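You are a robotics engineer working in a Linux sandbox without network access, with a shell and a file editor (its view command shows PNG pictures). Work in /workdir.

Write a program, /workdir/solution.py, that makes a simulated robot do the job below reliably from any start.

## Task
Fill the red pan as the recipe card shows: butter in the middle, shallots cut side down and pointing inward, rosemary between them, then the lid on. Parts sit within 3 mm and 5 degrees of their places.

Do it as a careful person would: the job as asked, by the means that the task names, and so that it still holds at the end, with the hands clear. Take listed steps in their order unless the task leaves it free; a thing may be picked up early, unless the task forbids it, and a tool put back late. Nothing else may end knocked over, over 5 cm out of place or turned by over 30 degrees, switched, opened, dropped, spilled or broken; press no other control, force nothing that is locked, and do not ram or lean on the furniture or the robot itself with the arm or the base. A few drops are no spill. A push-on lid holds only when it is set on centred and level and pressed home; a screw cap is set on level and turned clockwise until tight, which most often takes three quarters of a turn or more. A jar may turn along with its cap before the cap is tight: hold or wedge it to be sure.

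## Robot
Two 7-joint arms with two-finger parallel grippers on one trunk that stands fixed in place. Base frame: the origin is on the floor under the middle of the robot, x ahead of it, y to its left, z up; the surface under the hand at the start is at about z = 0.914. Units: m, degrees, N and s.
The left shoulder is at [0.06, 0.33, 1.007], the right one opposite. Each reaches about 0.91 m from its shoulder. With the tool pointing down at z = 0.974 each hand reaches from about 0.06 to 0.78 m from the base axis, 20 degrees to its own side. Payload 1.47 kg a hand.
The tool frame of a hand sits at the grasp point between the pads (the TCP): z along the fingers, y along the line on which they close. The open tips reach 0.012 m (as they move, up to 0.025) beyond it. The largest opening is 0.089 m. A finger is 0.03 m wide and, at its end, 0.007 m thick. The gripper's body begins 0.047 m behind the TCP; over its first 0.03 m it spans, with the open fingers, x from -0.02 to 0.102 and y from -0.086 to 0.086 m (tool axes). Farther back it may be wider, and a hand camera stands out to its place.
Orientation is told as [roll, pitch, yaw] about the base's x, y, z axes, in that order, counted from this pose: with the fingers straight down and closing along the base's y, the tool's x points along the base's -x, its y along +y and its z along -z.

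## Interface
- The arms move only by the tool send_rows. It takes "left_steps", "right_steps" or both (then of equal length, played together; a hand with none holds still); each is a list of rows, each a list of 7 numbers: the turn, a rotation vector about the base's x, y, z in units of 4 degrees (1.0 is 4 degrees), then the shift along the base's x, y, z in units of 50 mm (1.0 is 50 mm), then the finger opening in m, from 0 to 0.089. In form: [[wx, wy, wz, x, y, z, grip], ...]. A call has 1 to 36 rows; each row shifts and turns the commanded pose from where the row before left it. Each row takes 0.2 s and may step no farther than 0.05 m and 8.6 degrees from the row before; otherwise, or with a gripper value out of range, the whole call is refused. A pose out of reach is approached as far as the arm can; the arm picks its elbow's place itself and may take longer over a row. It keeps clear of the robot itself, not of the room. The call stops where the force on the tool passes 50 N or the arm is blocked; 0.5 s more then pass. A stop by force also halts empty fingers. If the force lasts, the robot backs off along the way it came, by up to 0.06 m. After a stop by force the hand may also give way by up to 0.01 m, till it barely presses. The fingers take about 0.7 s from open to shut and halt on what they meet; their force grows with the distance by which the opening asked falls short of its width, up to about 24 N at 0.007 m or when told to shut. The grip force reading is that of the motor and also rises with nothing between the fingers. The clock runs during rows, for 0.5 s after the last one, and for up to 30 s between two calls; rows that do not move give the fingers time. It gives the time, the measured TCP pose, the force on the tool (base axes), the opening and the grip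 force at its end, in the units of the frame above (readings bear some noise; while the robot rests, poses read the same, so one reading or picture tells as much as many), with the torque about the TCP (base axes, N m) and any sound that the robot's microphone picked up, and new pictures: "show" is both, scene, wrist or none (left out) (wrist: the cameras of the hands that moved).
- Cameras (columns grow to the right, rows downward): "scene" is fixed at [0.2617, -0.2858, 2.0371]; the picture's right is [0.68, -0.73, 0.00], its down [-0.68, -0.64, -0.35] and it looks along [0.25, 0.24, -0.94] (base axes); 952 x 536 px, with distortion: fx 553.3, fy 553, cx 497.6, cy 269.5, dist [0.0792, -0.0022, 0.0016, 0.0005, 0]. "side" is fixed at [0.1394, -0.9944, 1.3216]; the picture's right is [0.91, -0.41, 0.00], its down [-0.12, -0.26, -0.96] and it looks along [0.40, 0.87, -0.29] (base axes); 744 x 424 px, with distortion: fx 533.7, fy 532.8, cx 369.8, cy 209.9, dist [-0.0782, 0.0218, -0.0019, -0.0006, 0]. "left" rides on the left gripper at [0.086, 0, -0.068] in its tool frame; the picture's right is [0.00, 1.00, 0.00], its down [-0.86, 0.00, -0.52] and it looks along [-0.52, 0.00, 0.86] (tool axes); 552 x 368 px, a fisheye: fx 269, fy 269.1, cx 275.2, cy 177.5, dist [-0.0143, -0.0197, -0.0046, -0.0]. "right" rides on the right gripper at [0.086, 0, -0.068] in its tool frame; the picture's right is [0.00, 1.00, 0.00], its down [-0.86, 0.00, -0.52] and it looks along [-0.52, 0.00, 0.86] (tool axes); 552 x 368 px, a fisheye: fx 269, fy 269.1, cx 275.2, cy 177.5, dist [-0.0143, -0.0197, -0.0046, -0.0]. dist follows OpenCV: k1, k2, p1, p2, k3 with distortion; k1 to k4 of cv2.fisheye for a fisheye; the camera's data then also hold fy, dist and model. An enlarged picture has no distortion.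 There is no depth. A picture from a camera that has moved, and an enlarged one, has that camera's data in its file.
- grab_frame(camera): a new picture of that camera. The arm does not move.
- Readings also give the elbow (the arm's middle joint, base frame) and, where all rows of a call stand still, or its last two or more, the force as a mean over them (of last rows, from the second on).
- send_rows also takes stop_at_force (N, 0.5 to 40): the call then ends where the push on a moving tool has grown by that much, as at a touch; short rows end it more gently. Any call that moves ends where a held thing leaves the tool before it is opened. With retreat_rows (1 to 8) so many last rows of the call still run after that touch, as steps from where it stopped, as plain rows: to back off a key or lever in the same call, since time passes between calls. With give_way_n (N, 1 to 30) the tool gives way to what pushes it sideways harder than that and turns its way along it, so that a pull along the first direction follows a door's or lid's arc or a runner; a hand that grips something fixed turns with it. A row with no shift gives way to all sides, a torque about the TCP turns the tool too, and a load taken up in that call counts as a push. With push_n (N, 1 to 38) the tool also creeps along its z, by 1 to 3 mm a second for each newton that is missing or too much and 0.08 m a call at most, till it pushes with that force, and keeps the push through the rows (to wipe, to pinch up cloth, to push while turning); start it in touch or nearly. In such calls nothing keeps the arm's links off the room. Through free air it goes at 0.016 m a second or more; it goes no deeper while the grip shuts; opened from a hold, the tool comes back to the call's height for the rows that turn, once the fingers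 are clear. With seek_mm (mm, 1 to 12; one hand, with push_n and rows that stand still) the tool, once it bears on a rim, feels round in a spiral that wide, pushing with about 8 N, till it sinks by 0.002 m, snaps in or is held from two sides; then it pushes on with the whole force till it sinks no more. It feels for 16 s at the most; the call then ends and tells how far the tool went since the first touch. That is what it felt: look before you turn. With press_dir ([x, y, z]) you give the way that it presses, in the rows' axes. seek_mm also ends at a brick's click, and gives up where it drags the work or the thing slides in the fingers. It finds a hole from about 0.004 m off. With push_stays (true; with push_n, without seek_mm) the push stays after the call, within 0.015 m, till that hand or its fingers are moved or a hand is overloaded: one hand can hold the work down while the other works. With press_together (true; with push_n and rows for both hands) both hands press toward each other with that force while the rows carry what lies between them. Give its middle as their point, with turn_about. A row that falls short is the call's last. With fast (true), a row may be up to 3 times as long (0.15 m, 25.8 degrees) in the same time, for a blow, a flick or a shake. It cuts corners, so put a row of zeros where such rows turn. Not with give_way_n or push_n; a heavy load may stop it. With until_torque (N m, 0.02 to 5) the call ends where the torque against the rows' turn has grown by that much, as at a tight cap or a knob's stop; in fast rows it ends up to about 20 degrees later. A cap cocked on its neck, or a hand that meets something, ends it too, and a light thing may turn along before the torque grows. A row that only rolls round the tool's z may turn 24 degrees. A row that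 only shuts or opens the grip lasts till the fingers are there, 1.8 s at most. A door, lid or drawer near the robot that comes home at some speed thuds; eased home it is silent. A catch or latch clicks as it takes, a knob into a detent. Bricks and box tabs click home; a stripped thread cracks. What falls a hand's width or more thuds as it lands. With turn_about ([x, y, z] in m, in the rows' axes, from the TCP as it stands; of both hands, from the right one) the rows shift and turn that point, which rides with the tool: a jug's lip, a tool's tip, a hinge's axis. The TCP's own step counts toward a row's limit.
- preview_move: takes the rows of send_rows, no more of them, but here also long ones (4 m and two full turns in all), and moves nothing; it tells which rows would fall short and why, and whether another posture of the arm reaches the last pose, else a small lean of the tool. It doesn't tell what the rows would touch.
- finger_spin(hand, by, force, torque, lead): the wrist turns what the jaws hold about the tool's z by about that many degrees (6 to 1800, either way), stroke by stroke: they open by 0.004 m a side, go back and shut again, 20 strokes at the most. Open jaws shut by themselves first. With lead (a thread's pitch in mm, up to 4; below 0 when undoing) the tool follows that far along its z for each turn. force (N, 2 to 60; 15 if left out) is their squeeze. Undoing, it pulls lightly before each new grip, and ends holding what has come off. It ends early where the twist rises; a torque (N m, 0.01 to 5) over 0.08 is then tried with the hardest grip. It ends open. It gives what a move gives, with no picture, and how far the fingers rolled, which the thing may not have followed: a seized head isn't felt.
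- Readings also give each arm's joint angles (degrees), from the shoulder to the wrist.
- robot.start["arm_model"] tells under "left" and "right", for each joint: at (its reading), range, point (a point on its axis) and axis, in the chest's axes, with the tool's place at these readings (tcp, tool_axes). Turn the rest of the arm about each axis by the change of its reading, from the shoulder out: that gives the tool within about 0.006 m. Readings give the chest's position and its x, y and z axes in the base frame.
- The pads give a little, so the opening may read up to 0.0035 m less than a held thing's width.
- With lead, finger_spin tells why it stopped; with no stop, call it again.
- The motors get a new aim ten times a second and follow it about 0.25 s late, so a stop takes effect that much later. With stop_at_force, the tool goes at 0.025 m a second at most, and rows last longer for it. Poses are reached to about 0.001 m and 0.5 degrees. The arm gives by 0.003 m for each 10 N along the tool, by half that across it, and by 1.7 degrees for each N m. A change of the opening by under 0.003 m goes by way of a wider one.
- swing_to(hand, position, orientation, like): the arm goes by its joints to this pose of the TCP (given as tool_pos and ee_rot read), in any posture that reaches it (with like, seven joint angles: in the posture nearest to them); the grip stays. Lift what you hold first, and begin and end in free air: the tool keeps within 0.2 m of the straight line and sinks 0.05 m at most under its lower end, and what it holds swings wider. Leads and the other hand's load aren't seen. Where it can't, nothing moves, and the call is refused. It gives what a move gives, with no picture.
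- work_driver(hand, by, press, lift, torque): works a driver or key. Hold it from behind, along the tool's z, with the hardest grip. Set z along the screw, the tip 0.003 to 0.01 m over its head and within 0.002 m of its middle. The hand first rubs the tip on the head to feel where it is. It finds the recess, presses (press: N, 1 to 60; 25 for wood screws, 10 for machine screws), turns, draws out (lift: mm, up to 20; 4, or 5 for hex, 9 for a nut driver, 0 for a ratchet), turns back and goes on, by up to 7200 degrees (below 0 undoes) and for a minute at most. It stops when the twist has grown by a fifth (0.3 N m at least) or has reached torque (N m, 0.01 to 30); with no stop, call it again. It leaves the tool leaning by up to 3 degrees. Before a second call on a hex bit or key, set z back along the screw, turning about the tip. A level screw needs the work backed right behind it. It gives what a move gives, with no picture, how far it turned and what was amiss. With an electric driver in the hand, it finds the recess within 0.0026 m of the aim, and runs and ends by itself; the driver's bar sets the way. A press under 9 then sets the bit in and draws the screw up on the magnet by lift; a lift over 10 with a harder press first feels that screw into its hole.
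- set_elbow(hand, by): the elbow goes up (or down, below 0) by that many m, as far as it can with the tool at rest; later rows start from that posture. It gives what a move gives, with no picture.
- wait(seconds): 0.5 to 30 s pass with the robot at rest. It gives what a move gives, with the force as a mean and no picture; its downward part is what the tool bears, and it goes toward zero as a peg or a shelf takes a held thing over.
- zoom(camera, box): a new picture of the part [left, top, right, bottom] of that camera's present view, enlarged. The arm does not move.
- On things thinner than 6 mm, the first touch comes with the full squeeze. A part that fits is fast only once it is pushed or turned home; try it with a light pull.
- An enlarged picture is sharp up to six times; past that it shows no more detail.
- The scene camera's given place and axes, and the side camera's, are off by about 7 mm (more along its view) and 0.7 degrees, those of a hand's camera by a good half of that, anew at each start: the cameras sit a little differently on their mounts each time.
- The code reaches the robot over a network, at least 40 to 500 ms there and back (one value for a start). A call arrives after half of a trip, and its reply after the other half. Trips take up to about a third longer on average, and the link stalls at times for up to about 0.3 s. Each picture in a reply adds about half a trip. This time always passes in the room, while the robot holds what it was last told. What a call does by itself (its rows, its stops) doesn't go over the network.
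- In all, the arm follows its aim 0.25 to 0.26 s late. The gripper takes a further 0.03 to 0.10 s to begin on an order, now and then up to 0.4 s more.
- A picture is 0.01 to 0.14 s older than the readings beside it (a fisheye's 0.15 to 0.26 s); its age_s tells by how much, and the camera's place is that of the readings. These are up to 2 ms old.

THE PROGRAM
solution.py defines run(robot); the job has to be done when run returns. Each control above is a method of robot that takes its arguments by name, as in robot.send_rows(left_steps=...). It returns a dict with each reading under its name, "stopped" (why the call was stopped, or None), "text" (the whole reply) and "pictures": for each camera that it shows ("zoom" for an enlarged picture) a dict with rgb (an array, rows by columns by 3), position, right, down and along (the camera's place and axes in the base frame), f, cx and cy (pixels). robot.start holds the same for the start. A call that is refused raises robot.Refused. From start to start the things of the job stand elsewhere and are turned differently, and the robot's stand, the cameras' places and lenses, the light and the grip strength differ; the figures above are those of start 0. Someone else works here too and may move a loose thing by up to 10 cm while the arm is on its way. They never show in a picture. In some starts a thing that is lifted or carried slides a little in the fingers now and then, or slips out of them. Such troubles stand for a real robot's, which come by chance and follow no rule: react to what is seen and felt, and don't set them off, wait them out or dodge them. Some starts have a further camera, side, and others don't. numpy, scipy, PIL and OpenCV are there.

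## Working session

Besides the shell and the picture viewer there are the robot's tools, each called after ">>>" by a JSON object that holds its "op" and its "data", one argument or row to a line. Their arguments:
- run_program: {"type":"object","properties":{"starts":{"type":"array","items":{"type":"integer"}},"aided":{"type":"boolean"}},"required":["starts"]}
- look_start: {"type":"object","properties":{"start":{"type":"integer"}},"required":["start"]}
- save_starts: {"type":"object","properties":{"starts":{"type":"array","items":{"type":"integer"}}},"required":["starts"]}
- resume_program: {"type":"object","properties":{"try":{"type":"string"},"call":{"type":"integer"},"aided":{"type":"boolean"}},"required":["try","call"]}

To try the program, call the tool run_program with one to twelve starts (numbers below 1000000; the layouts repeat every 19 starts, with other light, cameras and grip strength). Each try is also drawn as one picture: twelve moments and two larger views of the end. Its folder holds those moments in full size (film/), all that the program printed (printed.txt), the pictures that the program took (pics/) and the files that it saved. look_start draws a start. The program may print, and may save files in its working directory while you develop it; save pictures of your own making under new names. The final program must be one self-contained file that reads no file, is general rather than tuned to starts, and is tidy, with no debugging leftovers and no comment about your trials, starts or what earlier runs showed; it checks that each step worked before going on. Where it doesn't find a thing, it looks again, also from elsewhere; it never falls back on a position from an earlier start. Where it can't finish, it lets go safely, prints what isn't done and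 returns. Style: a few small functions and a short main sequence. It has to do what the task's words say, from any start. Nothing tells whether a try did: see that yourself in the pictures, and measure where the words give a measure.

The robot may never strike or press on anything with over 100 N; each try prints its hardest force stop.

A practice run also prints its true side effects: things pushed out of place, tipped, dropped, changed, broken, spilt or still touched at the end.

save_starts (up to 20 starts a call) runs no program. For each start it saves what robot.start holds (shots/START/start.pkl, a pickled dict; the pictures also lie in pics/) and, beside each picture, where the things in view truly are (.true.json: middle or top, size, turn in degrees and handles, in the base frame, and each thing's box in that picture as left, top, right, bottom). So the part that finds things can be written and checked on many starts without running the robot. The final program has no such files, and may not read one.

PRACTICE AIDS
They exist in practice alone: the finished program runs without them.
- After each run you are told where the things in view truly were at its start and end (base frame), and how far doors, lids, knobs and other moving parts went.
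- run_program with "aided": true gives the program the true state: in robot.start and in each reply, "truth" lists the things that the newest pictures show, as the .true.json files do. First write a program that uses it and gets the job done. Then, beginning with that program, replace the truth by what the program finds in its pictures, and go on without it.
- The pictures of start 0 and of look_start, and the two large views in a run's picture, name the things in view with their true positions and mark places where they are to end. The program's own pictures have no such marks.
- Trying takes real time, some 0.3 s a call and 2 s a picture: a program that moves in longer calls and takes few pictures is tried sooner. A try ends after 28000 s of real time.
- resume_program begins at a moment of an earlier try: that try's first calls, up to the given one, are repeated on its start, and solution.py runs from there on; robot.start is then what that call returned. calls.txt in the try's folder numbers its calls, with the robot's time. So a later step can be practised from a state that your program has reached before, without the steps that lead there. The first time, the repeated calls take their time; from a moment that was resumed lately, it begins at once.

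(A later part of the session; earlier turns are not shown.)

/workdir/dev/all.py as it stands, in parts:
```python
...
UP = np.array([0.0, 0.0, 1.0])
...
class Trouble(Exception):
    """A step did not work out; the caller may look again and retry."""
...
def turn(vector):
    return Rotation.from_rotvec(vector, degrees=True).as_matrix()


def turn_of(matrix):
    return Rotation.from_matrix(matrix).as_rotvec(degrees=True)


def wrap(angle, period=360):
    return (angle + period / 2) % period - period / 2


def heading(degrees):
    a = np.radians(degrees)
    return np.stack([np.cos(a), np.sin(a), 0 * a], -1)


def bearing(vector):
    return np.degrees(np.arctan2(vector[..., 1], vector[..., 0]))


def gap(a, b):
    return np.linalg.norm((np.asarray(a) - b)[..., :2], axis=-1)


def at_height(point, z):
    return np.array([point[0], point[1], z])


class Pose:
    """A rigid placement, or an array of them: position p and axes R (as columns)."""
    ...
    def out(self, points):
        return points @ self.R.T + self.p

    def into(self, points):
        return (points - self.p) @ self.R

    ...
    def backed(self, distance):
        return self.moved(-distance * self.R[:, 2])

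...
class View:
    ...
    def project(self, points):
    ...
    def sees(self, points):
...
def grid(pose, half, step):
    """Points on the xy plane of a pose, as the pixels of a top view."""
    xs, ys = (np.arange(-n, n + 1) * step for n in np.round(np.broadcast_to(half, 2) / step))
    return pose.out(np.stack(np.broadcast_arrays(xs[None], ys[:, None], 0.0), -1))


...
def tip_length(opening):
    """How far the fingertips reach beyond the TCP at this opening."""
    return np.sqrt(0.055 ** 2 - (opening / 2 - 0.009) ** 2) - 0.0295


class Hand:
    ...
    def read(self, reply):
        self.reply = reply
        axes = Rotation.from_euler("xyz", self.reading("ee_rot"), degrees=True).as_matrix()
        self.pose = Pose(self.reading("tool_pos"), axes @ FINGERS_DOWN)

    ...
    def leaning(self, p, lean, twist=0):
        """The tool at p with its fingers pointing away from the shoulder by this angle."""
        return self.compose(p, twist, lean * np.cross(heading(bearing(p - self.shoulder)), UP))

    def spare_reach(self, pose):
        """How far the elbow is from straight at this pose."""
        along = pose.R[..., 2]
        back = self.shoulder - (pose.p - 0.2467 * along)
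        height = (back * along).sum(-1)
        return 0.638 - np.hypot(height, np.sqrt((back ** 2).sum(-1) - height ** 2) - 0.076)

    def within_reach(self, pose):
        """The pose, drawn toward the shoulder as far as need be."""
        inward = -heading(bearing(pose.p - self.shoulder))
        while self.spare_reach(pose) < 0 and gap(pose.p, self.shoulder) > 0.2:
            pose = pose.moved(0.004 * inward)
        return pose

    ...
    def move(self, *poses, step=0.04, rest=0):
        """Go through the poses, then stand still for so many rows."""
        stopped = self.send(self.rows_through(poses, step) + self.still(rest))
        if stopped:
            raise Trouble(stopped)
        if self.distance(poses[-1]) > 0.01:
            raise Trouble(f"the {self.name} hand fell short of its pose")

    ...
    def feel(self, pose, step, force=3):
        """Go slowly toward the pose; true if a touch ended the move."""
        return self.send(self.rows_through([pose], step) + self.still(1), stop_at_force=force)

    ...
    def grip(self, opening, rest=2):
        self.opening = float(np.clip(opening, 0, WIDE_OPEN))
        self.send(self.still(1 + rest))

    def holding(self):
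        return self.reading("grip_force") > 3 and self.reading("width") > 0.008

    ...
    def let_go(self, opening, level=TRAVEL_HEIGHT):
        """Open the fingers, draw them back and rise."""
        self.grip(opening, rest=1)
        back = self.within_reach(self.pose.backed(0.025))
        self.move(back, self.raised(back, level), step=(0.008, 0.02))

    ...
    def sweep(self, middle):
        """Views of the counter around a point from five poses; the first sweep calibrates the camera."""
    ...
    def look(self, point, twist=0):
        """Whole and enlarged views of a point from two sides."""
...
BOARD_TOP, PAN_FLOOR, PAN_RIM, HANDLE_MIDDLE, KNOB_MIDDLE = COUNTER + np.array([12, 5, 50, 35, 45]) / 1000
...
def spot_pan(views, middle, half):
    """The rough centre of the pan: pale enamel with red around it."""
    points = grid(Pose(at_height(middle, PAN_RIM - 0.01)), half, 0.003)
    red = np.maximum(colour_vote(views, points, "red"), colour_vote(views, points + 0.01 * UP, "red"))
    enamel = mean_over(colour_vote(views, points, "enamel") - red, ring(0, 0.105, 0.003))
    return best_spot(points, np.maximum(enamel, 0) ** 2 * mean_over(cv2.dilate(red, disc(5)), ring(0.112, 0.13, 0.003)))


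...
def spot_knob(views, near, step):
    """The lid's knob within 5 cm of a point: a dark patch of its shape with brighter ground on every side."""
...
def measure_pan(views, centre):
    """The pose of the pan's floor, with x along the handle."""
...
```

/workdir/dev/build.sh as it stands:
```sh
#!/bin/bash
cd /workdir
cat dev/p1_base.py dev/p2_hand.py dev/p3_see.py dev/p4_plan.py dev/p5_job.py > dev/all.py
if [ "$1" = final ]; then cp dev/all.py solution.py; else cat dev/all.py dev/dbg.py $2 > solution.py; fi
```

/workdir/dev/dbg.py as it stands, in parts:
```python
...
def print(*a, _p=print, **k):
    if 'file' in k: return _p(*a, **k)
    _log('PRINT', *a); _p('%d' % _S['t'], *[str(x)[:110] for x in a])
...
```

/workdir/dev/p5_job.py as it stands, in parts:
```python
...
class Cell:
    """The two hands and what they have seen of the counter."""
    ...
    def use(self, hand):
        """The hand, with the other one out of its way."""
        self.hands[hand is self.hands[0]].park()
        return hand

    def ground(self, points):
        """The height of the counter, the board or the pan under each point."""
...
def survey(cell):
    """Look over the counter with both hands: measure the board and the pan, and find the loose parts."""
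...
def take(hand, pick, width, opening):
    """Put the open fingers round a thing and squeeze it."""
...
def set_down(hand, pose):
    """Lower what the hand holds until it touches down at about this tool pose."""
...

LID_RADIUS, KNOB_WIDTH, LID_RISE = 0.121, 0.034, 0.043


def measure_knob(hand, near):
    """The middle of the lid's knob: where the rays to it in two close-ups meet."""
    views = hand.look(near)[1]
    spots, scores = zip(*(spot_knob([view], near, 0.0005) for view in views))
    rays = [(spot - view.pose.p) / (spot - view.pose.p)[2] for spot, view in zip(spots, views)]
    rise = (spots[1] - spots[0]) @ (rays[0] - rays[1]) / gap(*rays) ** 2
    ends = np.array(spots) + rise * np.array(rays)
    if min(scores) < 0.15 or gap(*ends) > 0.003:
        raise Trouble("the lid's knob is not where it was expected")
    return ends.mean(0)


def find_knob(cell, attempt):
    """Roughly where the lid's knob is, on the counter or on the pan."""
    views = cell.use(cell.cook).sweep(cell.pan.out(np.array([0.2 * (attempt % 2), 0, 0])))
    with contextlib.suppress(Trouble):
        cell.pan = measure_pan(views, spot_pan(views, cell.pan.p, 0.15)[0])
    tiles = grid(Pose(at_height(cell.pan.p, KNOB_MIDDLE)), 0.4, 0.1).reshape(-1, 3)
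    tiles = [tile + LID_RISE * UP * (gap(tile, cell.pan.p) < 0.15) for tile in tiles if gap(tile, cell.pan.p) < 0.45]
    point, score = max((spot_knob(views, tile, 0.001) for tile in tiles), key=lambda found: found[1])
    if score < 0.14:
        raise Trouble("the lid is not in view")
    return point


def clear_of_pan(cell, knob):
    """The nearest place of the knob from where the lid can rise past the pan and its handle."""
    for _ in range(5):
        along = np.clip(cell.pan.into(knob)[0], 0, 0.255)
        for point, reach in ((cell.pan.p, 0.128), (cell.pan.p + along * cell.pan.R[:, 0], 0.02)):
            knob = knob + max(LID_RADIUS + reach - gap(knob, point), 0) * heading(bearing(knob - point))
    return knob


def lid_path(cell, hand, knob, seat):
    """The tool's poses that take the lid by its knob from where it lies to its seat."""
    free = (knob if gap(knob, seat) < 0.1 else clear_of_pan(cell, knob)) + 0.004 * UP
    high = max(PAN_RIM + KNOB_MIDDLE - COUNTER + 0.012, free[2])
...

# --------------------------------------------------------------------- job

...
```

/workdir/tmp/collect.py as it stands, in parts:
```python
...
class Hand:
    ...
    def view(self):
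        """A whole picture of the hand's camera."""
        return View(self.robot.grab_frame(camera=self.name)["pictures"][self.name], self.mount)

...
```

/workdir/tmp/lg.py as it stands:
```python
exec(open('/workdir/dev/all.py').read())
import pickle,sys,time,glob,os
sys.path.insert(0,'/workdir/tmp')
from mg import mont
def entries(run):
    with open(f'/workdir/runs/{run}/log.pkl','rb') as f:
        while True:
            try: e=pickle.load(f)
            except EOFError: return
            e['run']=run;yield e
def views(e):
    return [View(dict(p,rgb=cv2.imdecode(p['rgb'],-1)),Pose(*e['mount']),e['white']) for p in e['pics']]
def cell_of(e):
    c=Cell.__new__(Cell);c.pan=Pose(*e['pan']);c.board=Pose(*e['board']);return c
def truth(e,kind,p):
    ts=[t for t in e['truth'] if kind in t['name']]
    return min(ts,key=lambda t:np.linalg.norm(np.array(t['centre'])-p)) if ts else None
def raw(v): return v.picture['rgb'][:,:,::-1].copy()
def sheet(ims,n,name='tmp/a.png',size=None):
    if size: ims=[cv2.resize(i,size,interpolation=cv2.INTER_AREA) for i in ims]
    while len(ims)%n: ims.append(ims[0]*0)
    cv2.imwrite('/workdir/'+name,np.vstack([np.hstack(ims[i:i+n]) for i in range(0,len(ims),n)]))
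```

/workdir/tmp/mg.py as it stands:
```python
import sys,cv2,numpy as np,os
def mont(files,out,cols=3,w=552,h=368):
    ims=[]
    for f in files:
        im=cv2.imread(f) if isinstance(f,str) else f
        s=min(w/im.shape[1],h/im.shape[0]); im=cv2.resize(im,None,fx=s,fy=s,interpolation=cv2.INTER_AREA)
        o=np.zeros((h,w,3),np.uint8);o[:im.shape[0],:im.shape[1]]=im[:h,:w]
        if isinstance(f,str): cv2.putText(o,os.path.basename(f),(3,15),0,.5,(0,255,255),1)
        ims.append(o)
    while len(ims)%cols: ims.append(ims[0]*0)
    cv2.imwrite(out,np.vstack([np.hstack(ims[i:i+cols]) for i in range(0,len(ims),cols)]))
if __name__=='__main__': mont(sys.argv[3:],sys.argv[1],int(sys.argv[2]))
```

```bash
cd /workdir; grep -h " knob " runs/017_start{9,14,17}/log.txt | cut -c1-200; cat > tmp/k4.py <<'EOF'
exec(open('/workdir/tmp/lg.py').read())
for run in sys.argv[1:]:
    es=[e for e in entries(run) if e['tag']=='sweep']
    for e in ([es[-1]] if run[:3]!='017' else es[3:5]):
        vs=views(e);t=truth(e,'lid',e['point']) or truth(es[-2],'lid',e['point']);pan=e['pan'][0];c=np.array(t['centre']);s='';t0=time.time()
        tiles=[x for x in grid(Pose(at_height(pan,KNOB_MIDDLE)),.4,.1).reshape(-1,3) if gap(x,pan)<.45]
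        for rise in ((0,.007,.014,.021,.028,.035,.043) if run[:3]=='017' else (0,.021)):
            F=[spot_knob(vs,x+rise*UP,.001) for x in tiles]
            s+=' %d:%.2f/%.2f'%(rise*1000,max([f[1] for f in F if gap(f[0],c)<.02]+[0]),max([f[1] for f in F if gap(f[0],c)>.04]))
        print(run,e['n'],'rise %.0f'%((c[2]-.94)*1000),s,'%.0fs'%(time.time()-t0),flush=True)
EOF
export OMP_NUM_THREADS=1; (timeout 560 python tmp/k4.py 017_start{1,2,3} > tmp/o1.txt 2>&1 &) ; timeout 560 python tmp/k4.py 017_start7 015_start{50,51,53,54,55,56,59,64,68} > tmp/o2.txt 2>&1; sleep 15; cat tmp/o1.txt tmp/o2.txt
```

```text
 156.3 #47 knob [0.4775, -0.4584, 0.9596] {'name': 'glass pan lid', 'centre': [0.477, -0.458, 0.94], 'size': [0.242, 0.242, 0.052], 'yaw': -89.0, 'tilt': 0, 'foot_top_z': [0.914, 0.966]}
 227.0 #76 knob [0.5378, -0.3027, 1.0078] {'name': 'glass pan lid', 'centre': [0.538, -0.301, 0.989], 'size': [0.242, 0.242, 0.052], 'yaw': -70.0, 'tilt': 5, 'foot_top_z': [0.948, 1.03]}
 269.2 #99 knob [0.5635, -0.1748, 1.0028] {'name': 'glass pan lid', 'centre': [0.563, -0.175, 0.983], 'size': [0.242, 0.242, 0.052], 'yaw': -56.0, 'tilt': 0, 'foot_top_z': [0.957, 1.009]}
 308.6 #125 knob [0.5605, -0.1751, 1.0023] {'name': 'glass pan lid', 'centre': [0.56, -0.175, 0.983], 'size': [0.242, 0.242, 0.052], 'yaw': -55.0, 'tilt': 0, 'foot_top_z': [0.957, 1.009]}
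 148.0 #47 knob [0.5046, -0.4903, 0.9587] {'name': 'glass pan lid', 'centre': [0.505, -0.49, 0.94], 'size': [0.242, 0.242, 0.052], 'yaw': -93.0, 'tilt': 0, 'foot_top_z': [0.914, 0.966]}
 212.7 #78 knob [0.5054, -0.4586, 0.9592] {'name': 'glass pan lid', 'centre': [0.505, -0.458, 0.94], 'size': [0.242, 0.242, 0.052], 'yaw': -89.0, 'tilt': 0, 'foot_top_z': [0.914, 0.966]}
 274.5 #109 knob [0.4595, -0.4217, 0.959] {'name': 'glass pan lid', 'centre': [0.459, -0.422, 0.94], 'size': [0.242, 0.242, 0.052], 'yaw': -89.0, 'tilt': 0, 'foot_top_z': [0.914, 0.966]}
 312.6 #133 knob [0.5038, -0.181, 1.0012] {'name': 'glass pan lid', 'centre': [0.504, -0.18, 0.983], 'size': [0.242, 0.242, 0.052], 'yaw': -58.0, 'tilt': 0, 'foot_top_z': [0.957, 1.009]}
 151.6 #47 knob [0.618, -0.4707, 0.9582] {'name': 'glass pan lid', 'centre': [0.618, -0.47, 0.94], 'size': [0.242, 0.242, 0.052], 'yaw': -75.0, 'tilt': 0, 'foot_top_z': [0.914, 0.966]}
 214.9 #76 knob [0.6543, -0.2162, 1.01] {'name': 'glass pan lid', 'centre': [0.654, -0.216, 0.99], 'size': [0.242, 0.242, 0.052], 'yaw': -51.0, 'tilt': 0, 'foot_top_z': [0.964, 1.016]}
 249.2 #102 knob [0.66, -0.1754, 1.0028] {'name': 'glass pan lid', 'centre': [0.66, -0.175, 0.983], 'size': [0.242, 0.242, 0.052], 'yaw': -47.0, 'tilt': 0, 'foot_top_z': [0.957, 1.009]}
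017_start1 72 rise 22  0:0.09/0.13 7:0.16/0.10 14:0.30/0.10 21:0.41/0.08 28:0.24/0.06 35:0.14/0.06 43:0.07/0.08 86s
017_start1 83 rise 22  0:0.00/0.10 7:0.00/0.11 14:0.15/0.10 21:0.15/0.10 28:0.13/0.12 35:0.12/0.12 43:0.00/0.11 99s
017_start2 72 rise 31  0:0.05/0.11 7:0.06/0.14 14:0.06/0.14 21:0.09/0.15 28:0.09/0.17 35:0.12/0.19 43:0.08/0.18 76s
017_start2 83 rise 31  0:0.00/0.13 7:0.06/0.12 14:0.00/0.11 21:0.13/0.10 28:0.13/0.09 35:0.13/0.09 43:0.06/0.09 97s
017_start3 69 rise 31  0:0.07/0.09 7:-0.00/0.09 14:0.11/0.09 21:0.13/0.09 28:0.25/0.09 35:0.18/0.09 43:0.10/0.09 86s
017_start7 72 rise 21  0:0.08/0.09 7:0.06/0.09 14:0.04/0.10 21:0.02/0.10 28:0.01/0.09 35:0.00/0.08 43:0.00/0.09 91s
017_start7 83 rise 21  0:0.00/0.10 7:0.00/0.11 14:0.14/0.12 21:0.17/0.11 28:0.08/0.10 35:0.00/0.10 43:0.00/0.09 94s
015_start50 852 rise 0  0:0.22/0.08 21:0.00/0.10 29s
015_start51 642 rise 0  0:0.19/0.12 21:0.00/0.11 26s
015_start53 525 rise 0  0:0.21/0.10 21:0.04/0.09 23s
015_start54 471 rise 0  0:0.19/0.10 21:0.00/0.10 26s
015_start55 602 rise 0  0:0.26/0.12 21:0.00/0.11 29s
015_start56 456 rise 0  0:0.27/0.12 21:0.00/0.10 31s
015_start59 824 rise 0  0:0.27/0.12 21:0.00/0.10 30s
015_start64 668 rise 0  0:0.27/0.10 21:0.00/0.11 29s
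015_start68 554 rise 0  0:0.19/0.12 21:0.00/0.10 30s
```

```bash
cd /workdir; python - <<'EOF'
p='dev/p5_job.py';s=open(p).read()
a=s.index("LID_RADIUS, KNOB_WIDTH");b=s.index("# --------------------------------------------------------------------- job")
new='''LID_RADIUS, KNOB_WIDTH, LID_RISE = 0.121, 0.034, 0.043
LID_UNDERSIDE = np.array([[0, 60, 110, 112, 114, 121, 122], [-18, -23, -37, -45, -38, -38, 500]]) / 1000


def measure_knob(hand, near):
    """The middle of the lid's knob: where the rays to it in two close-ups meet."""
    views = hand.look(near)[1]
    spots, scores = zip(*(spot_knob([view], near, 0.0005) for view in views))
    rays = [(spot - view.pose.p) / (spot - view.pose.p)[2] for spot, view in zip(spots, views)]
    rise = (spots[1] - spots[0]) @ (rays[0] - rays[1]) / gap(*rays) ** 2
    ends = np.array(spots) + rise * np.array(rays)
    if min(scores) < 0.15 or gap(*ends) > 0.003 or abs(rise) > 0.015:
        raise Trouble("the lid's knob is not where it was expected")
    return ends.mean(0)


def find_knob(cell, near):
    """Roughly where the lid's knob is: at any height near a point or, with none, on the counter around the pan."""
    views = cell.use(cell.cook).sweep(cell.pan.p)
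    with contextlib.suppress(Trouble):
        cell.pan = measure_pan(views, spot_pan(views, cell.pan.p, 0.15)[0])
    if near is None:
        tiles = grid(Pose(at_height(cell.pan.p, KNOB_MIDDLE)), 0.4, 0.1)
        tiles = tiles[gap(tiles, cell.pan.p) < 0.45]
    else:
        views = cell.cook.sweep(near)
        tiles = [grid(Pose(at_height(near, z)), 0.1, 0.1) for z in KNOB_MIDDLE + np.linspace(0, 0.05, 8)]
    point, score = max((spot_knob(views, tile, 0.001) for tile in np.reshape(tiles, (-1, 3))), key=lambda spot: spot[1])
    if score < 0.14:
        raise Trouble("the lid is not in view")
    return point


def lid_lean(cell, knob):
    """The axes of a lid that lies on the pan or leans on it: those with which it clears best what is under it."""
    def clearance(axes):
        local = Pose(knob, axes).into(under)
        return (np.interp(gap(local, 0), *LID_UNDERSIDE) - local[:, 2]).min()

    under = grid(Pose(knob), 0.14, 0.003).reshape(-1, 3)
    under[:, 2] = cell.ground(under)
    return max(turn(grid(Pose([0, 0, 0]), 27, 1.5).reshape(-1, 3)), key=clearance)


def clear_of_pan(cell, knob):
    """The nearest place of the knob from where the lid can rise past the pan and its handle."""
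    for _ in range(5):
        along = np.clip(cell.pan.into(knob)[0], 0, 0.255)
        for point, reach in ((cell.pan.p, 0.128), (cell.pan.p + along * cell.pan.R[:, 0], 0.02)):
            knob = knob + max(LID_RADIUS + reach - gap(knob, point), 0) * heading(bearing(knob - point))
    return knob


def lid_path(cell, hand, knob, seat):
    """The tool's poses that take the lid by its knob from where it lies to its seat."""
    level, on_counter = np.eye(3), knob[2] < KNOB_MIDDLE + 0.008
    axes = level if on_counter or gap(knob, seat) < 0.02 else lid_lean(cell, knob)
    free, high = (clear_of_pan(cell, knob) if on_counter else knob) + 0.004 * UP, seat[2] + 0.033
    stops = [(knob, axes), (knob + 0.004 * UP, axes), (free, axes),
             (at_height(free, high), level), (at_height(seat, high), level), (seat, level)]
    for lean in range(0, 66, 5):
        path = [Pose(point, axes @ hand.leaning(point, lean).R).backed(tip_length(KNOB_WIDTH) - 0.012)
                for point, axes in stops]
        if all(hand.spare_reach(pose) > 0.002 for pose in path[:3] + path[4:]):
            return [hand.within_reach(pose) for pose in path]
    raise Trouble("the lid is out of reach")


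def move_lid(hand, pick, lifted, free, high, over, seat):
    """Carry the lid along its path; if it touches something on the way, put it back."""
    try:
        take(hand, pick, KNOB_WIDTH, KNOB_WIDTH + 0.02)
        hand.grip(KNOB_WIDTH - 0.015)
        hand.move(lifted, free, high, step=(0.002, 0.005, 0.012), rest=2)
        stopped = hand.feel(over, 0.005)
        if not hand.holding():
            raise Trouble("the lid slipped from the fingers")
        if stopped:
            hand.move(high, step=0.01)
            set_down(hand, free)
            raise Trouble("the lid met something on its way")
        set_down(hand, seat)
    finally:
        hand.let_go(KNOB_WIDTH + 0.02, seat.p[2] + 0.06)


def put_lid_on(cell):
    """Work until the lid's knob is seen over the middle of the pan."""
    places = itertools.cycle([None, *cell.pan.out(0.25 * heading(np.array([35, -35]))), cell.pan.p])
    near, seat = next(places), None
    for attempt in range(12):
        path = None
        try:
            knob = measure_knob(cell.cook, find_knob(cell, near) if seat is None else seat)
            seat = at_height(cell.pan.p, KNOB_MIDDLE + LID_RISE)
            if gap(knob, seat) < min(0.0013 + 0.0002 * attempt, 0.0024) and abs(knob[2] - seat[2]) < 0.004:
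                return
            path = lid_path(cell, cell.cook, knob, seat)
            move_lid(cell.cook, *path)
        except Trouble as trouble:
            print(f"lid: {trouble}; looking again")
            near, seat = cell.cook.pose.p if path or seat is not None else next(places), None
    raise Trouble("the lid could not be put on")


'''
s=s[:a]+new+s[b:]
open(p,'w').write(s)
EOF
bash dev/build.sh; cat > tmp/k5.py <<'EOF'
exec(open('/workdir/tmp/lg.py').read())
for run in sys.argv[1:]:
    es=[e for e in entries(run) if e['tag']=='sweep'];e=es[3];c=cell_of(es[4] if len(es)>4 else e)
    t=truth(e,'lid',e['point']);P=np.array(t['centre']);k=P+.019*UP;t0=time.time()
    for _ in range(2): A=lid_lean(c,k);k=P+.019*A[:,2]
    print(run,t['tilt'],'%.1f'%Pose(k,A).tilt,'dir %.0f'%bearing(A[:,2]),'rel pan %.0f'%wrap(bearing(P-c.pan.p)-c.pan.yaw),gap(P,c.pan.p).round(3),'%.1fs'%(time.time()-t0))
EOF
OMP_NUM_THREADS=1 python tmp/k5.py 017_start{0,1,2,3,7,9,17}
```

```text
017_start0 11 0.0 dir 0 rel pan 36 0.042 2.1s
017_start1 12 12.7 dir -45 rel pan 25 0.278 2.0s
017_start2 17 17.6 dir -70 rel pan 35 0.194 2.5s
017_start3 17 16.8 dir -63 rel pan 39 0.186 2.5s
017_start7 11 12.8 dir 21 rel pan 28 0.269 2.5s
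017_start9 5 0.0 dir 0 rel pan 25 0.128 2.5s
017_start17 0 1.5 dir 90 rel pan 28 0.041 2.2s
```

```bash
cd /workdir; python - <<'EOF'
p='dev/p5_job.py';s=open(p).read()
s=s.replace("""        path = None
        try:
            knob""","""        try:
            knob""")
s=s.replace("""            path = lid_path(cell, cell.cook, knob, seat)
            move_lid(cell.cook, *path)
""","""            move_lid(cell.cook, *lid_path(cell, cell.cook, knob, seat))
""")
s=s.replace("near, seat = cell.cook.pose.p if path or seat is not None else next(places), None","near, seat = next(places) if seat is None else cell.cook.pose.p, None")
open(p,'w').write(s)
EOF
cat > tmp/exp.py <<'EOF'

def _run(robot):
    cell = Cell(robot); survey(cell)
    real = move_lid
    seed = int(abs(robot.start['left_tool_pos'][0]) * 1e4 + abs(robot.start['right_tool_pos'][1]) * 1e4)
    share = np.random.default_rng(seed).uniform(0.05, 0.9)
    def dropping(hand, pick, lifted, free, high, over, seat):
        globals()['move_lid'] = real
        take(hand, pick, KNOB_WIDTH, KNOB_WIDTH + 0.02); hand.grip(KNOB_WIDTH - 0.015)
        mid = Pose(high.p + share * (over.p - high.p), turn(share * turn_of(over.R @ high.R.T)) @ high.R)
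        hand.move(lifted, free, high, mid, step=(0.002, 0.005, 0.012, 0.015))
        print('drop at', share, gap(mid.p, cell.pan.p))
        hand.let_go(KNOB_WIDTH + 0.02, seat.p[2] + 0.06)
        raise Trouble('dropped')
    globals()['move_lid'] = dropping
    try: put_lid_on(cell); print('Done')
    except Trouble as t: print('FAIL', t)
EOF
bash dev/build.sh x tmp/exp.py
```

```text
(no output)
```

>>> {"op": "run_program", "data": {
  "starts": [0,1,2,3,7,26,11],
  "aided": true
}}

```text
start 0: the program ran to its end; ended at 298 s after 115 calls; force stops 0; side effects: none; picture: runs/019_start0/film.png
truly, at the start (base frame, m): red enamel pan middle [0.518, -0.184, 0.939], turned -125.0 degrees; butter pat middle [0.585, 0.133, 0.934], turned 139.0 degrees; shallot half middle [0.616, 0.308, 0.929], turned 90.0 degrees; shallot half middle [0.418, 0.319, 0.923], turned -56.0 degrees; shallot half middle [0.378, 0.255, 0.931], turned 175.0 degrees; shallot half middle [0.369, 0.113, 0.929], turned -110.0 degrees; shallot half middle [0.71, 0.264, 0.923], turned -166.0 degrees; rosemary sprig middle [0.499, 0.23, 0.934], turned -88.0 degrees; rosemary sprig middle [0.712, 0.11, 0.922], turned 85.0 degrees; glass pan lid middle [0.521, -0.381, 0.94], turned -62.0 degrees; bamboo board middle [0.531, 0.173, 0.92], turned -94.0 degrees
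truly, at the end (base frame, m): red enamel pan middle [0.518, -0.184, 0.939], turned -125.0 degrees; butter pat middle [0.585, 0.133, 0.934], turned 139.0 degrees; shallot half middle [0.616, 0.308, 0.929], turned 90.0 degrees; shallot half middle [0.418, 0.319, 0.923], turned -56.0 degrees; shallot half middle [0.378, 0.255, 0.931], turned 175.0 degrees; shallot half middle [0.369, 0.113, 0.929], turned -110.0 degrees; shallot half middle [0.71, 0.264, 0.923], turned -166.0 degrees; rosemary sprig middle [0.499, 0.23, 0.934], turned -88.0 degrees; rosemary sprig middle [0.712, 0.11, 0.922], turned 85.0 degrees; glass pan lid middle [0.56, -0.125, 0.983], turned -36.0 degrees; bamboo board middle [0.531, 0.173, 0.92], turned -94.0 degrees; recipe card middle [0.811, -0.359, 1.047], turned -89.0 degrees
178 drop at 0.8855700314024374 0.031101364511565505
181 lid: dropped; looking again
297 Done
297 cpu 95

start 1: the program ran to its end; ended at 307 s after 117 calls; force stops 0; side effects: none; picture: runs/019_start1/film.png
truly, at the start (base frame, m): red enamel pan middle [0.418, -0.334, 0.939], turned -125.0 degrees; butter pat middle [0.379, 0.057, 0.934], turned 104.0 degrees; shallot half middle [0.466, 0.022, 0.935], turned 53.0 degrees; shallot half middle [0.481, 0.18, 0.93], turned 42.0 degrees; shallot half middle [0.627, 0.173, 0.93], turned -48.0 degrees; shallot half middle [0.322, 0.152, 0.923], turned 83.0 degrees; shallot half middle [0.385, 0.139, 0.935], turned -137.0 degrees; rosemary sprig middle [0.648, 0.028, 0.925], turned 16.0 degrees; rosemary sprig middle [0.32, 0.004, 0.922], turned -100.0 degrees; glass pan lid middle [0.391, -0.59, 0.94], turned -91.0 degrees; bamboo board middle [0.475, 0.051, 0.92], turned -92.0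 degrees
truly, at the end (base frame, m): red enamel pan middle [0.418, -0.335, 0.939], turned -125.0 degrees; butter pat middle [0.379, 0.057, 0.934], turned 104.0 degrees; shallot half middle [0.466, 0.022, 0.935], turned 53.0 degrees; shallot half middle [0.481, 0.18, 0.93], turned 42.0 degrees; shallot half middle [0.627, 0.173, 0.93], turned -48.0 degrees; shallot half middle [0.322, 0.152, 0.923], turned 83.0 degrees; shallot half middle [0.385, 0.139, 0.935], turned -137.0 degrees; rosemary sprig middle [0.648, 0.028, 0.925], turned 16.0 degrees; rosemary sprig middle [0.32, 0.004, 0.922], turned -100.0 degrees; glass pan lid middle [0.46, -0.276, 0.983], turned -44.0 degrees; bamboo board middle [0.475, 0.051, 0.92], turned -92.0 degrees; recipe card middle [0.708, -0.503, 1.047], turned -88.0 degrees
175 drop at 0.15819766922781747 0.2763181646829517
178 lid: dropped; looking again
306 Done
306 cpu 97

start 2: the program ran to its end; ended at 347 s after 115 calls; force stops 0; side effects: none; picture: runs/019_start2/film.png
truly, at the start (base frame, m): red enamel pan middle [0.568, -0.235, 0.939], turned -125.0 degrees; butter pat middle [0.534, 0.047, 0.934], turned 77.0 degrees; shallot half middle [0.726, 0.197, 0.934], turned 150.0 degrees; shallot half middle [0.601, 0.264, 0.923], turned 85.0 degrees; shallot half middle [0.682, 0.07, 0.935], turned -132.0 degrees; shallot half middle [0.418, 0.082, 0.929], turned -132.0 degrees; shallot half middle [0.603, 0.075, 0.935], turned 56.0 degrees; rosemary sprig middle [0.42, 0.207, 0.928], turned 37.0 degrees; rosemary sprig middle [0.493, 0.25, 0.922], turned 29.0 degrees; glass pan lid middle [0.582, -0.422, 0.94], turned -82.0 degrees; bamboo board middle [0.58, 0.11, 0.92], turned -90.0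 degrees
truly, at the end (base frame, m): red enamel pan middle [0.568, -0.235, 0.939], turned -125.0 degrees; butter pat middle [0.534, 0.047, 0.934], turned 77.0 degrees; shallot half middle [0.726, 0.197, 0.934], turned 150.0 degrees; shallot half middle [0.601, 0.264, 0.923], turned 85.0 degrees; shallot half middle [0.682, 0.07, 0.935], turned -132.0 degrees; shallot half middle [0.418, 0.082, 0.929], turned -132.0 degrees; shallot half middle [0.603, 0.075, 0.935], turned 56.0 degrees; rosemary sprig middle [0.42, 0.207, 0.928], turned 37.0 degrees; rosemary sprig middle [0.493, 0.25, 0.922], turned 29.0 degrees; glass pan lid middle [0.61, -0.175, 0.983], turned -56.0 degrees; bamboo board middle [0.58, 0.11, 0.92], turned -90.0 degrees; recipe card middle [0.849, -0.425, 1.047], turned -90.0 degrees
195 drop at 0.2991054289329358 0.1822998704881643
199 lid: dropped; looking again
345 Done
345 cpu 93

start 3: the program ran to its end; ended at 306 s after 118 calls; force stops 0; side effects: none; picture: runs/019_start3/film.png
truly, at the start (base frame, m): red enamel pan middle [0.509, -0.297, 0.939], turned -124.0 degrees; butter pat middle [0.541, 0.039, 0.934], turned 37.0 degrees; shallot half middle [0.727, 0.15, 0.935], turned -31.0 degrees; shallot half middle [0.763, 0.048, 0.93], turned -154.0 degrees; shallot half middle [0.592, 0.184, 0.935], turned 153.0 degrees; shallot half middle [0.68, 0.222, 0.931], turned -138.0 degrees; shallot half middle [0.631, 0.051, 0.935], turned -122.0 degrees; rosemary sprig middle [0.655, -0.001, 0.934], turned 3.0 degrees; rosemary sprig middle [0.386, 0.196, 0.922], turned 8.0 degrees; glass pan lid middle [0.526, -0.539, 0.94], turned -82.0 degrees; bamboo board middle [0.602, 0.086, 0.92], turned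 -86.0 degrees
truly, at the end (base frame, m): red enamel pan middle [0.509, -0.297, 0.939], turned -124.0 degrees; butter pat middle [0.541, 0.039, 0.934], turned 37.0 degrees; shallot half middle [0.727, 0.15, 0.935], turned -31.0 degrees; shallot half middle [0.763, 0.048, 0.93], turned -154.0 degrees; shallot half middle [0.592, 0.184, 0.935], turned 153.0 degrees; shallot half middle [0.68, 0.222, 0.931], turned -138.0 degrees; shallot half middle [0.631, 0.051, 0.935], turned -122.0 degrees; rosemary sprig middle [0.655, -0.001, 0.934], turned 3.0 degrees; rosemary sprig middle [0.386, 0.196, 0.922], turned 8.0 degrees; glass pan lid middle [0.55, -0.237, 0.983], turned -44.0 degrees; bamboo board middle [0.602, 0.086, 0.92], turned -86.0 degrees; recipe card middle [0.808, -0.468, 1.047], turned -89.0 degrees
177 drop at 0.5173216108275573 0.14626693262344076
180 lid: dropped; looking again
305 Done
305 cpu 96

start 7: the program ran to its end; ended at 949 s after 294 calls; force stops 0; side effects: none; picture: runs/019_start7/film.png
truly, at the start (base frame, m): red enamel pan middle [0.745, -0.234, 0.939], turned -79.0 degrees; butter pat middle [0.527, 0.156, 0.934], turned -112.0 degrees; shallot half middle [0.46, 0.195, 0.935], turned 139.0 degrees; shallot half middle [0.583, 0.123, 0.935], turned 41.0 degrees; shallot half middle [0.516, 0.275, 0.923], turned -68.0 degrees; shallot half middle [0.304, 0.058, 0.923], turned -116.0 degrees; shallot half middle [0.664, 0.151, 0.923], turned 33.0 degrees; rosemary sprig middle [0.422, 0.159, 0.932], turned 159.0 degrees; rosemary sprig middle [0.415, -0.068, 0.922], turned 135.0 degrees; glass pan lid middle [0.892, -0.405, 0.94], turned -32.0 degrees; bamboo board middle [0.502, 0.067,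 0.92], turned -43.0 degrees
truly, at the end (base frame, m): red enamel pan middle [0.745, -0.234, 0.939], turned -79.0 degrees; butter pat middle [0.527, 0.156, 0.934], turned -112.0 degrees; shallot half middle [0.46, 0.195, 0.935], turned 139.0 degrees; shallot half middle [0.583, 0.123, 0.935], turned 41.0 degrees; shallot half middle [0.516, 0.275, 0.923], turned -68.0 degrees; shallot half middle [0.304, 0.058, 0.923], turned -116.0 degrees; shallot half middle [0.664, 0.151, 0.923], turned 33.0 degrees; rosemary sprig middle [0.422, 0.159, 0.932], turned 159.0 degrees; rosemary sprig middle [0.415, -0.068, 0.922], turned 135.0 degrees; glass pan lid middle [0.731, -0.162, 0.983], turned -12.0 degrees; bamboo board middle [0.502, 0.067, 0.92], turned -43.0 degrees; recipe card middle [1.077, -0.16, 1.047], turned -45.0 degrees
197 drop at 0.12111889012180556 0.25767978640879424
200 lid: dropped; looking again
254 lid: the lid is not in view; looking again
330 lid: the lid is not in view; looking again
402 lid: the lid is not in view; looking again
481 lid: the lid is not in view; looking again
525 lid: the lid is not in view; looking again
595 lid: the lid is not in view; looking again
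665 lid: the lid is not in view; looking again
744 lid: the lid is not in view; looking again
793 lid: the lid is not in view; looking again
947 Done
947 cpu 233

start 26: the program ran to its end; ended at 293 s after 112 calls; force stops 0; side effects: none; picture: runs/019_start26/film.png
truly, at the start (base frame, m): red enamel pan middle [0.745, -0.234, 0.939], turned -79.0 degrees; butter pat middle [0.527, 0.156, 0.934], turned -112.0 degrees; shallot half middle [0.46, 0.195, 0.935], turned 139.0 degrees; shallot half middle [0.583, 0.123, 0.935], turned 41.0 degrees; shallot half middle [0.516, 0.275, 0.923], turned -68.0 degrees; shallot half middle [0.304, 0.058, 0.923], turned -116.0 degrees; shallot half middle [0.664, 0.151, 0.923], turned 33.0 degrees; rosemary sprig middle [0.422, 0.159, 0.932], turned 159.0 degrees; rosemary sprig middle [0.415, -0.068, 0.922], turned 135.0 degrees; glass pan lid middle [0.892, -0.405, 0.94], turned -32.0 degrees; bamboo board middle [0.502, 0.067, 0.92], turned -43.0 degrees
truly, at the end (base frame, m): red enamel pan middle [0.745, -0.234, 0.939], turned -79.0 degrees; butter pat middle [0.527, 0.156, 0.934], turned -112.0 degrees; shallot half middle [0.46, 0.195, 0.935], turned 139.0 degrees; shallot half middle [0.583, 0.123, 0.935], turned 41.0 degrees; shallot half middle [0.516, 0.275, 0.923], turned -68.0 degrees; shallot half middle [0.304, 0.058, 0.923], turned -116.0 degrees; shallot half middle [0.664, 0.151, 0.923], turned 33.0 degrees; rosemary sprig middle [0.422, 0.159, 0.932], turned 159.0 degrees; rosemary sprig middle [0.415, -0.068, 0.922], turned 135.0 degrees; glass pan lid middle [0.732, -0.163, 0.983], turned -11.0 degrees; bamboo board middle [0.502, 0.067, 0.92], turned -43.0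 degrees; recipe card middle [1.077, -0.16, 1.047], turned -45.0 degrees
175 drop at 0.7024767831321469 0.0852108556582438
178 lid: dropped; looking again
293 Done
293 cpu 94

start 11: the program ran to its end; ended at 326 s after 116 calls; force stops 0; side effects: none; picture: runs/019_start11/film.png
truly, at the start (base frame, m): red enamel pan middle [0.468, -0.184, 0.939], turned -125.0 degrees; butter pat middle [0.414, 0.297, 0.929], turned 176.0 degrees; shallot half middle [0.353, 0.103, 0.935], turned 21.0 degrees; shallot half middle [0.505, 0.144, 0.935], turned -133.0 degrees; shallot half middle [0.619, 0.236, 0.93], turned 60.0 degrees; shallot half middle [0.569, 0.317, 0.923], turned -34.0 degrees; shallot half middle [0.635, 0.123, 0.923], turned -126.0 degrees; rosemary sprig middle [0.3, 0.193, 0.922], turned -105.0 degrees; rosemary sprig middle [0.427, 0.227, 0.934], turned -7.0 degrees; glass pan lid middle [0.469, -0.441, 0.94], turned -89.0 degrees; bamboo board middle [0.465, 0.17, 0.92], turned -90.0 degrees
truly, at the end (base frame, m): red enamel pan middle [0.468, -0.184, 0.939], turned -125.0 degrees; butter pat middle [0.414, 0.297, 0.929], turned 176.0 degrees; shallot half middle [0.353, 0.103, 0.935], turned 21.0 degrees; shallot half middle [0.505, 0.144, 0.935], turned -133.0 degrees; shallot half middle [0.619, 0.236, 0.93], turned 60.0 degrees; shallot half middle [0.569, 0.317, 0.923], turned -34.0 degrees; shallot half middle [0.635, 0.123, 0.923], turned -126.0 degrees; rosemary sprig middle [0.3, 0.193, 0.922], turned -105.0 degrees; rosemary sprig middle [0.427, 0.227, 0.934], turned -7.0 degrees; glass pan lid middle [0.51, -0.124, 0.983], turned -44.0 degrees; bamboo board middle [0.465, 0.17, 0.92], turned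 -90.0 degrees; recipe card middle [0.749, -0.375, 1.047], turned -90.0 degrees
183 drop at 0.4906091736431241 0.16231672939699116
187 lid: dropped; looking again
325 Done
325 cpu 95
```

```bash
cd /workdir; grep " knob \|LID\|took\|down" runs/019_start7/log.txt | cut -c1-190; python - <<'EOF'
exec(open('/workdir/tmp/lg.py').read())
es=[e for e in entries('019_start7')]
ims=[]
for e in es[4:6]+[x for x in es if x['tag']=='look'][1:2]:
    t=truth(e,'lid',e['point']) or t;c=np.array(t['centre'])+.019*UP
    print(e['tag'],e['point'].round(2),t['centre'],t['tilt'],[(int(v.sees(c)),round(float(spot_knob([v],c,.001)[1]),2)) for v in views(e)],spot_knob(views(e)[:5 if e['tag']=='sweep' else 2],c,.001))
    for v in views(e):
        im=raw(v);cv2.circle(im,tuple(int(x) for x in v.project(c)),25,(0,255,0),1);ims.append(im)
sheet(ims[5:10]+ims[10:12],4,size=(330,220))
EOF
```

```text
 169.5 #47 knob [0.8921, -0.4049, 0.9581] {'name': 'glass pan lid', 'centre': [0.892, -0.405, 0.94], 'size': [0.242, 0.242, 0.052], 'yaw': -32.0, 'tilt': 0, 'foot_top_z': [0.914, 0.966]}
 169.5 #47 LID [[0.883, -0.404, 0.967], [0.883, -0.404, 0.971], [0.91, -0.402, 0.971], [0.902, -0.401, 1.044], [0.722, -0.165, 1.044], [0.722, -0.165, 1.011]] lean 45
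 191.2 #58   took right p[0.8833, -0.4045, 0.9674] tw-0 lean45 j7 -19 w35.0 g27.2 F[-0.4, 0.3, 0.4] d[0.3, -0.4, 0.2] r[-0.1, 0.2, -0.2]
 887.4 #265 knob [0.8994, -0.3733, 0.98] {'name': 'glass pan lid', 'centre': [0.895, -0.374, 0.961], 'size': [0.242, 0.242, 0.052], 'yaw': -30.0, 'tilt': 11, 'foot_top_z': [0.902, 1.02]}
 887.4 #265 LID [[0.891, -0.372, 0.99], [0.891, -0.372, 0.994], [0.891, -0.372, 0.994], [0.889, -0.373, 1.042], [0.721, -0.165, 1.042], [0.721, -0.165, 1.009]] lean 42
 908.9 #276   took right p[0.8916, -0.3728, 0.99] tw1 lean42 j7 -13 w35.1 g27.4 F[1.2, 1.1, 2.3] d[0.8, -0.3, 0.3] r[0.1, -0.0, -0.4]
 936.8 #286   down right p[0.7217, -0.1646, 1.0113] tw-0 lean55 j7 -39 w35.1 g27.2 F[0.3, -0.6, -2.9] d[0.7, 0.6, 1.9] r[-0.1, -0.0, -0.1]
 947.3 #294 knob [0.7312, -0.1624, 1.0012] {'name': 'glass pan lid', 'centre': [0.731, -0.162, 0.983], 'size': [0.242, 0.242, 0.052], 'yaw': -12.0, 'tilt': 0, 'foot_top_z': [0.957, 1.009]}
sweep [ 0.73 -0.16  0.92] [0.895, -0.374, 0.961] 11 [(1, 0.09), (1, 0.15), (0, 0.0), (0, 0.0), (1, 0.15)] (array([ 0.9  , -0.373,  0.98 ]), np.float32(0.18941087))
sweep [ 0.86 -0.37  1.07] [0.895, -0.374, 0.961] 11 [(0, 0.0), (0, 0.0), (0, 0.0), (0, 0.0), (0, -0.0)] (array([ 0.815, -0.454,  0.98 ]), np.float32(-0.0))
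look [ 0.91 -0.38  0.97] [0.895, -0.374, 0.961] 11 [(1, 0.47), (1, 0.41), (1, 0.51), (1, 0.46)] (array([ 0.899, -0.373,  0.98 ]), np.float32(0.49067006))
```

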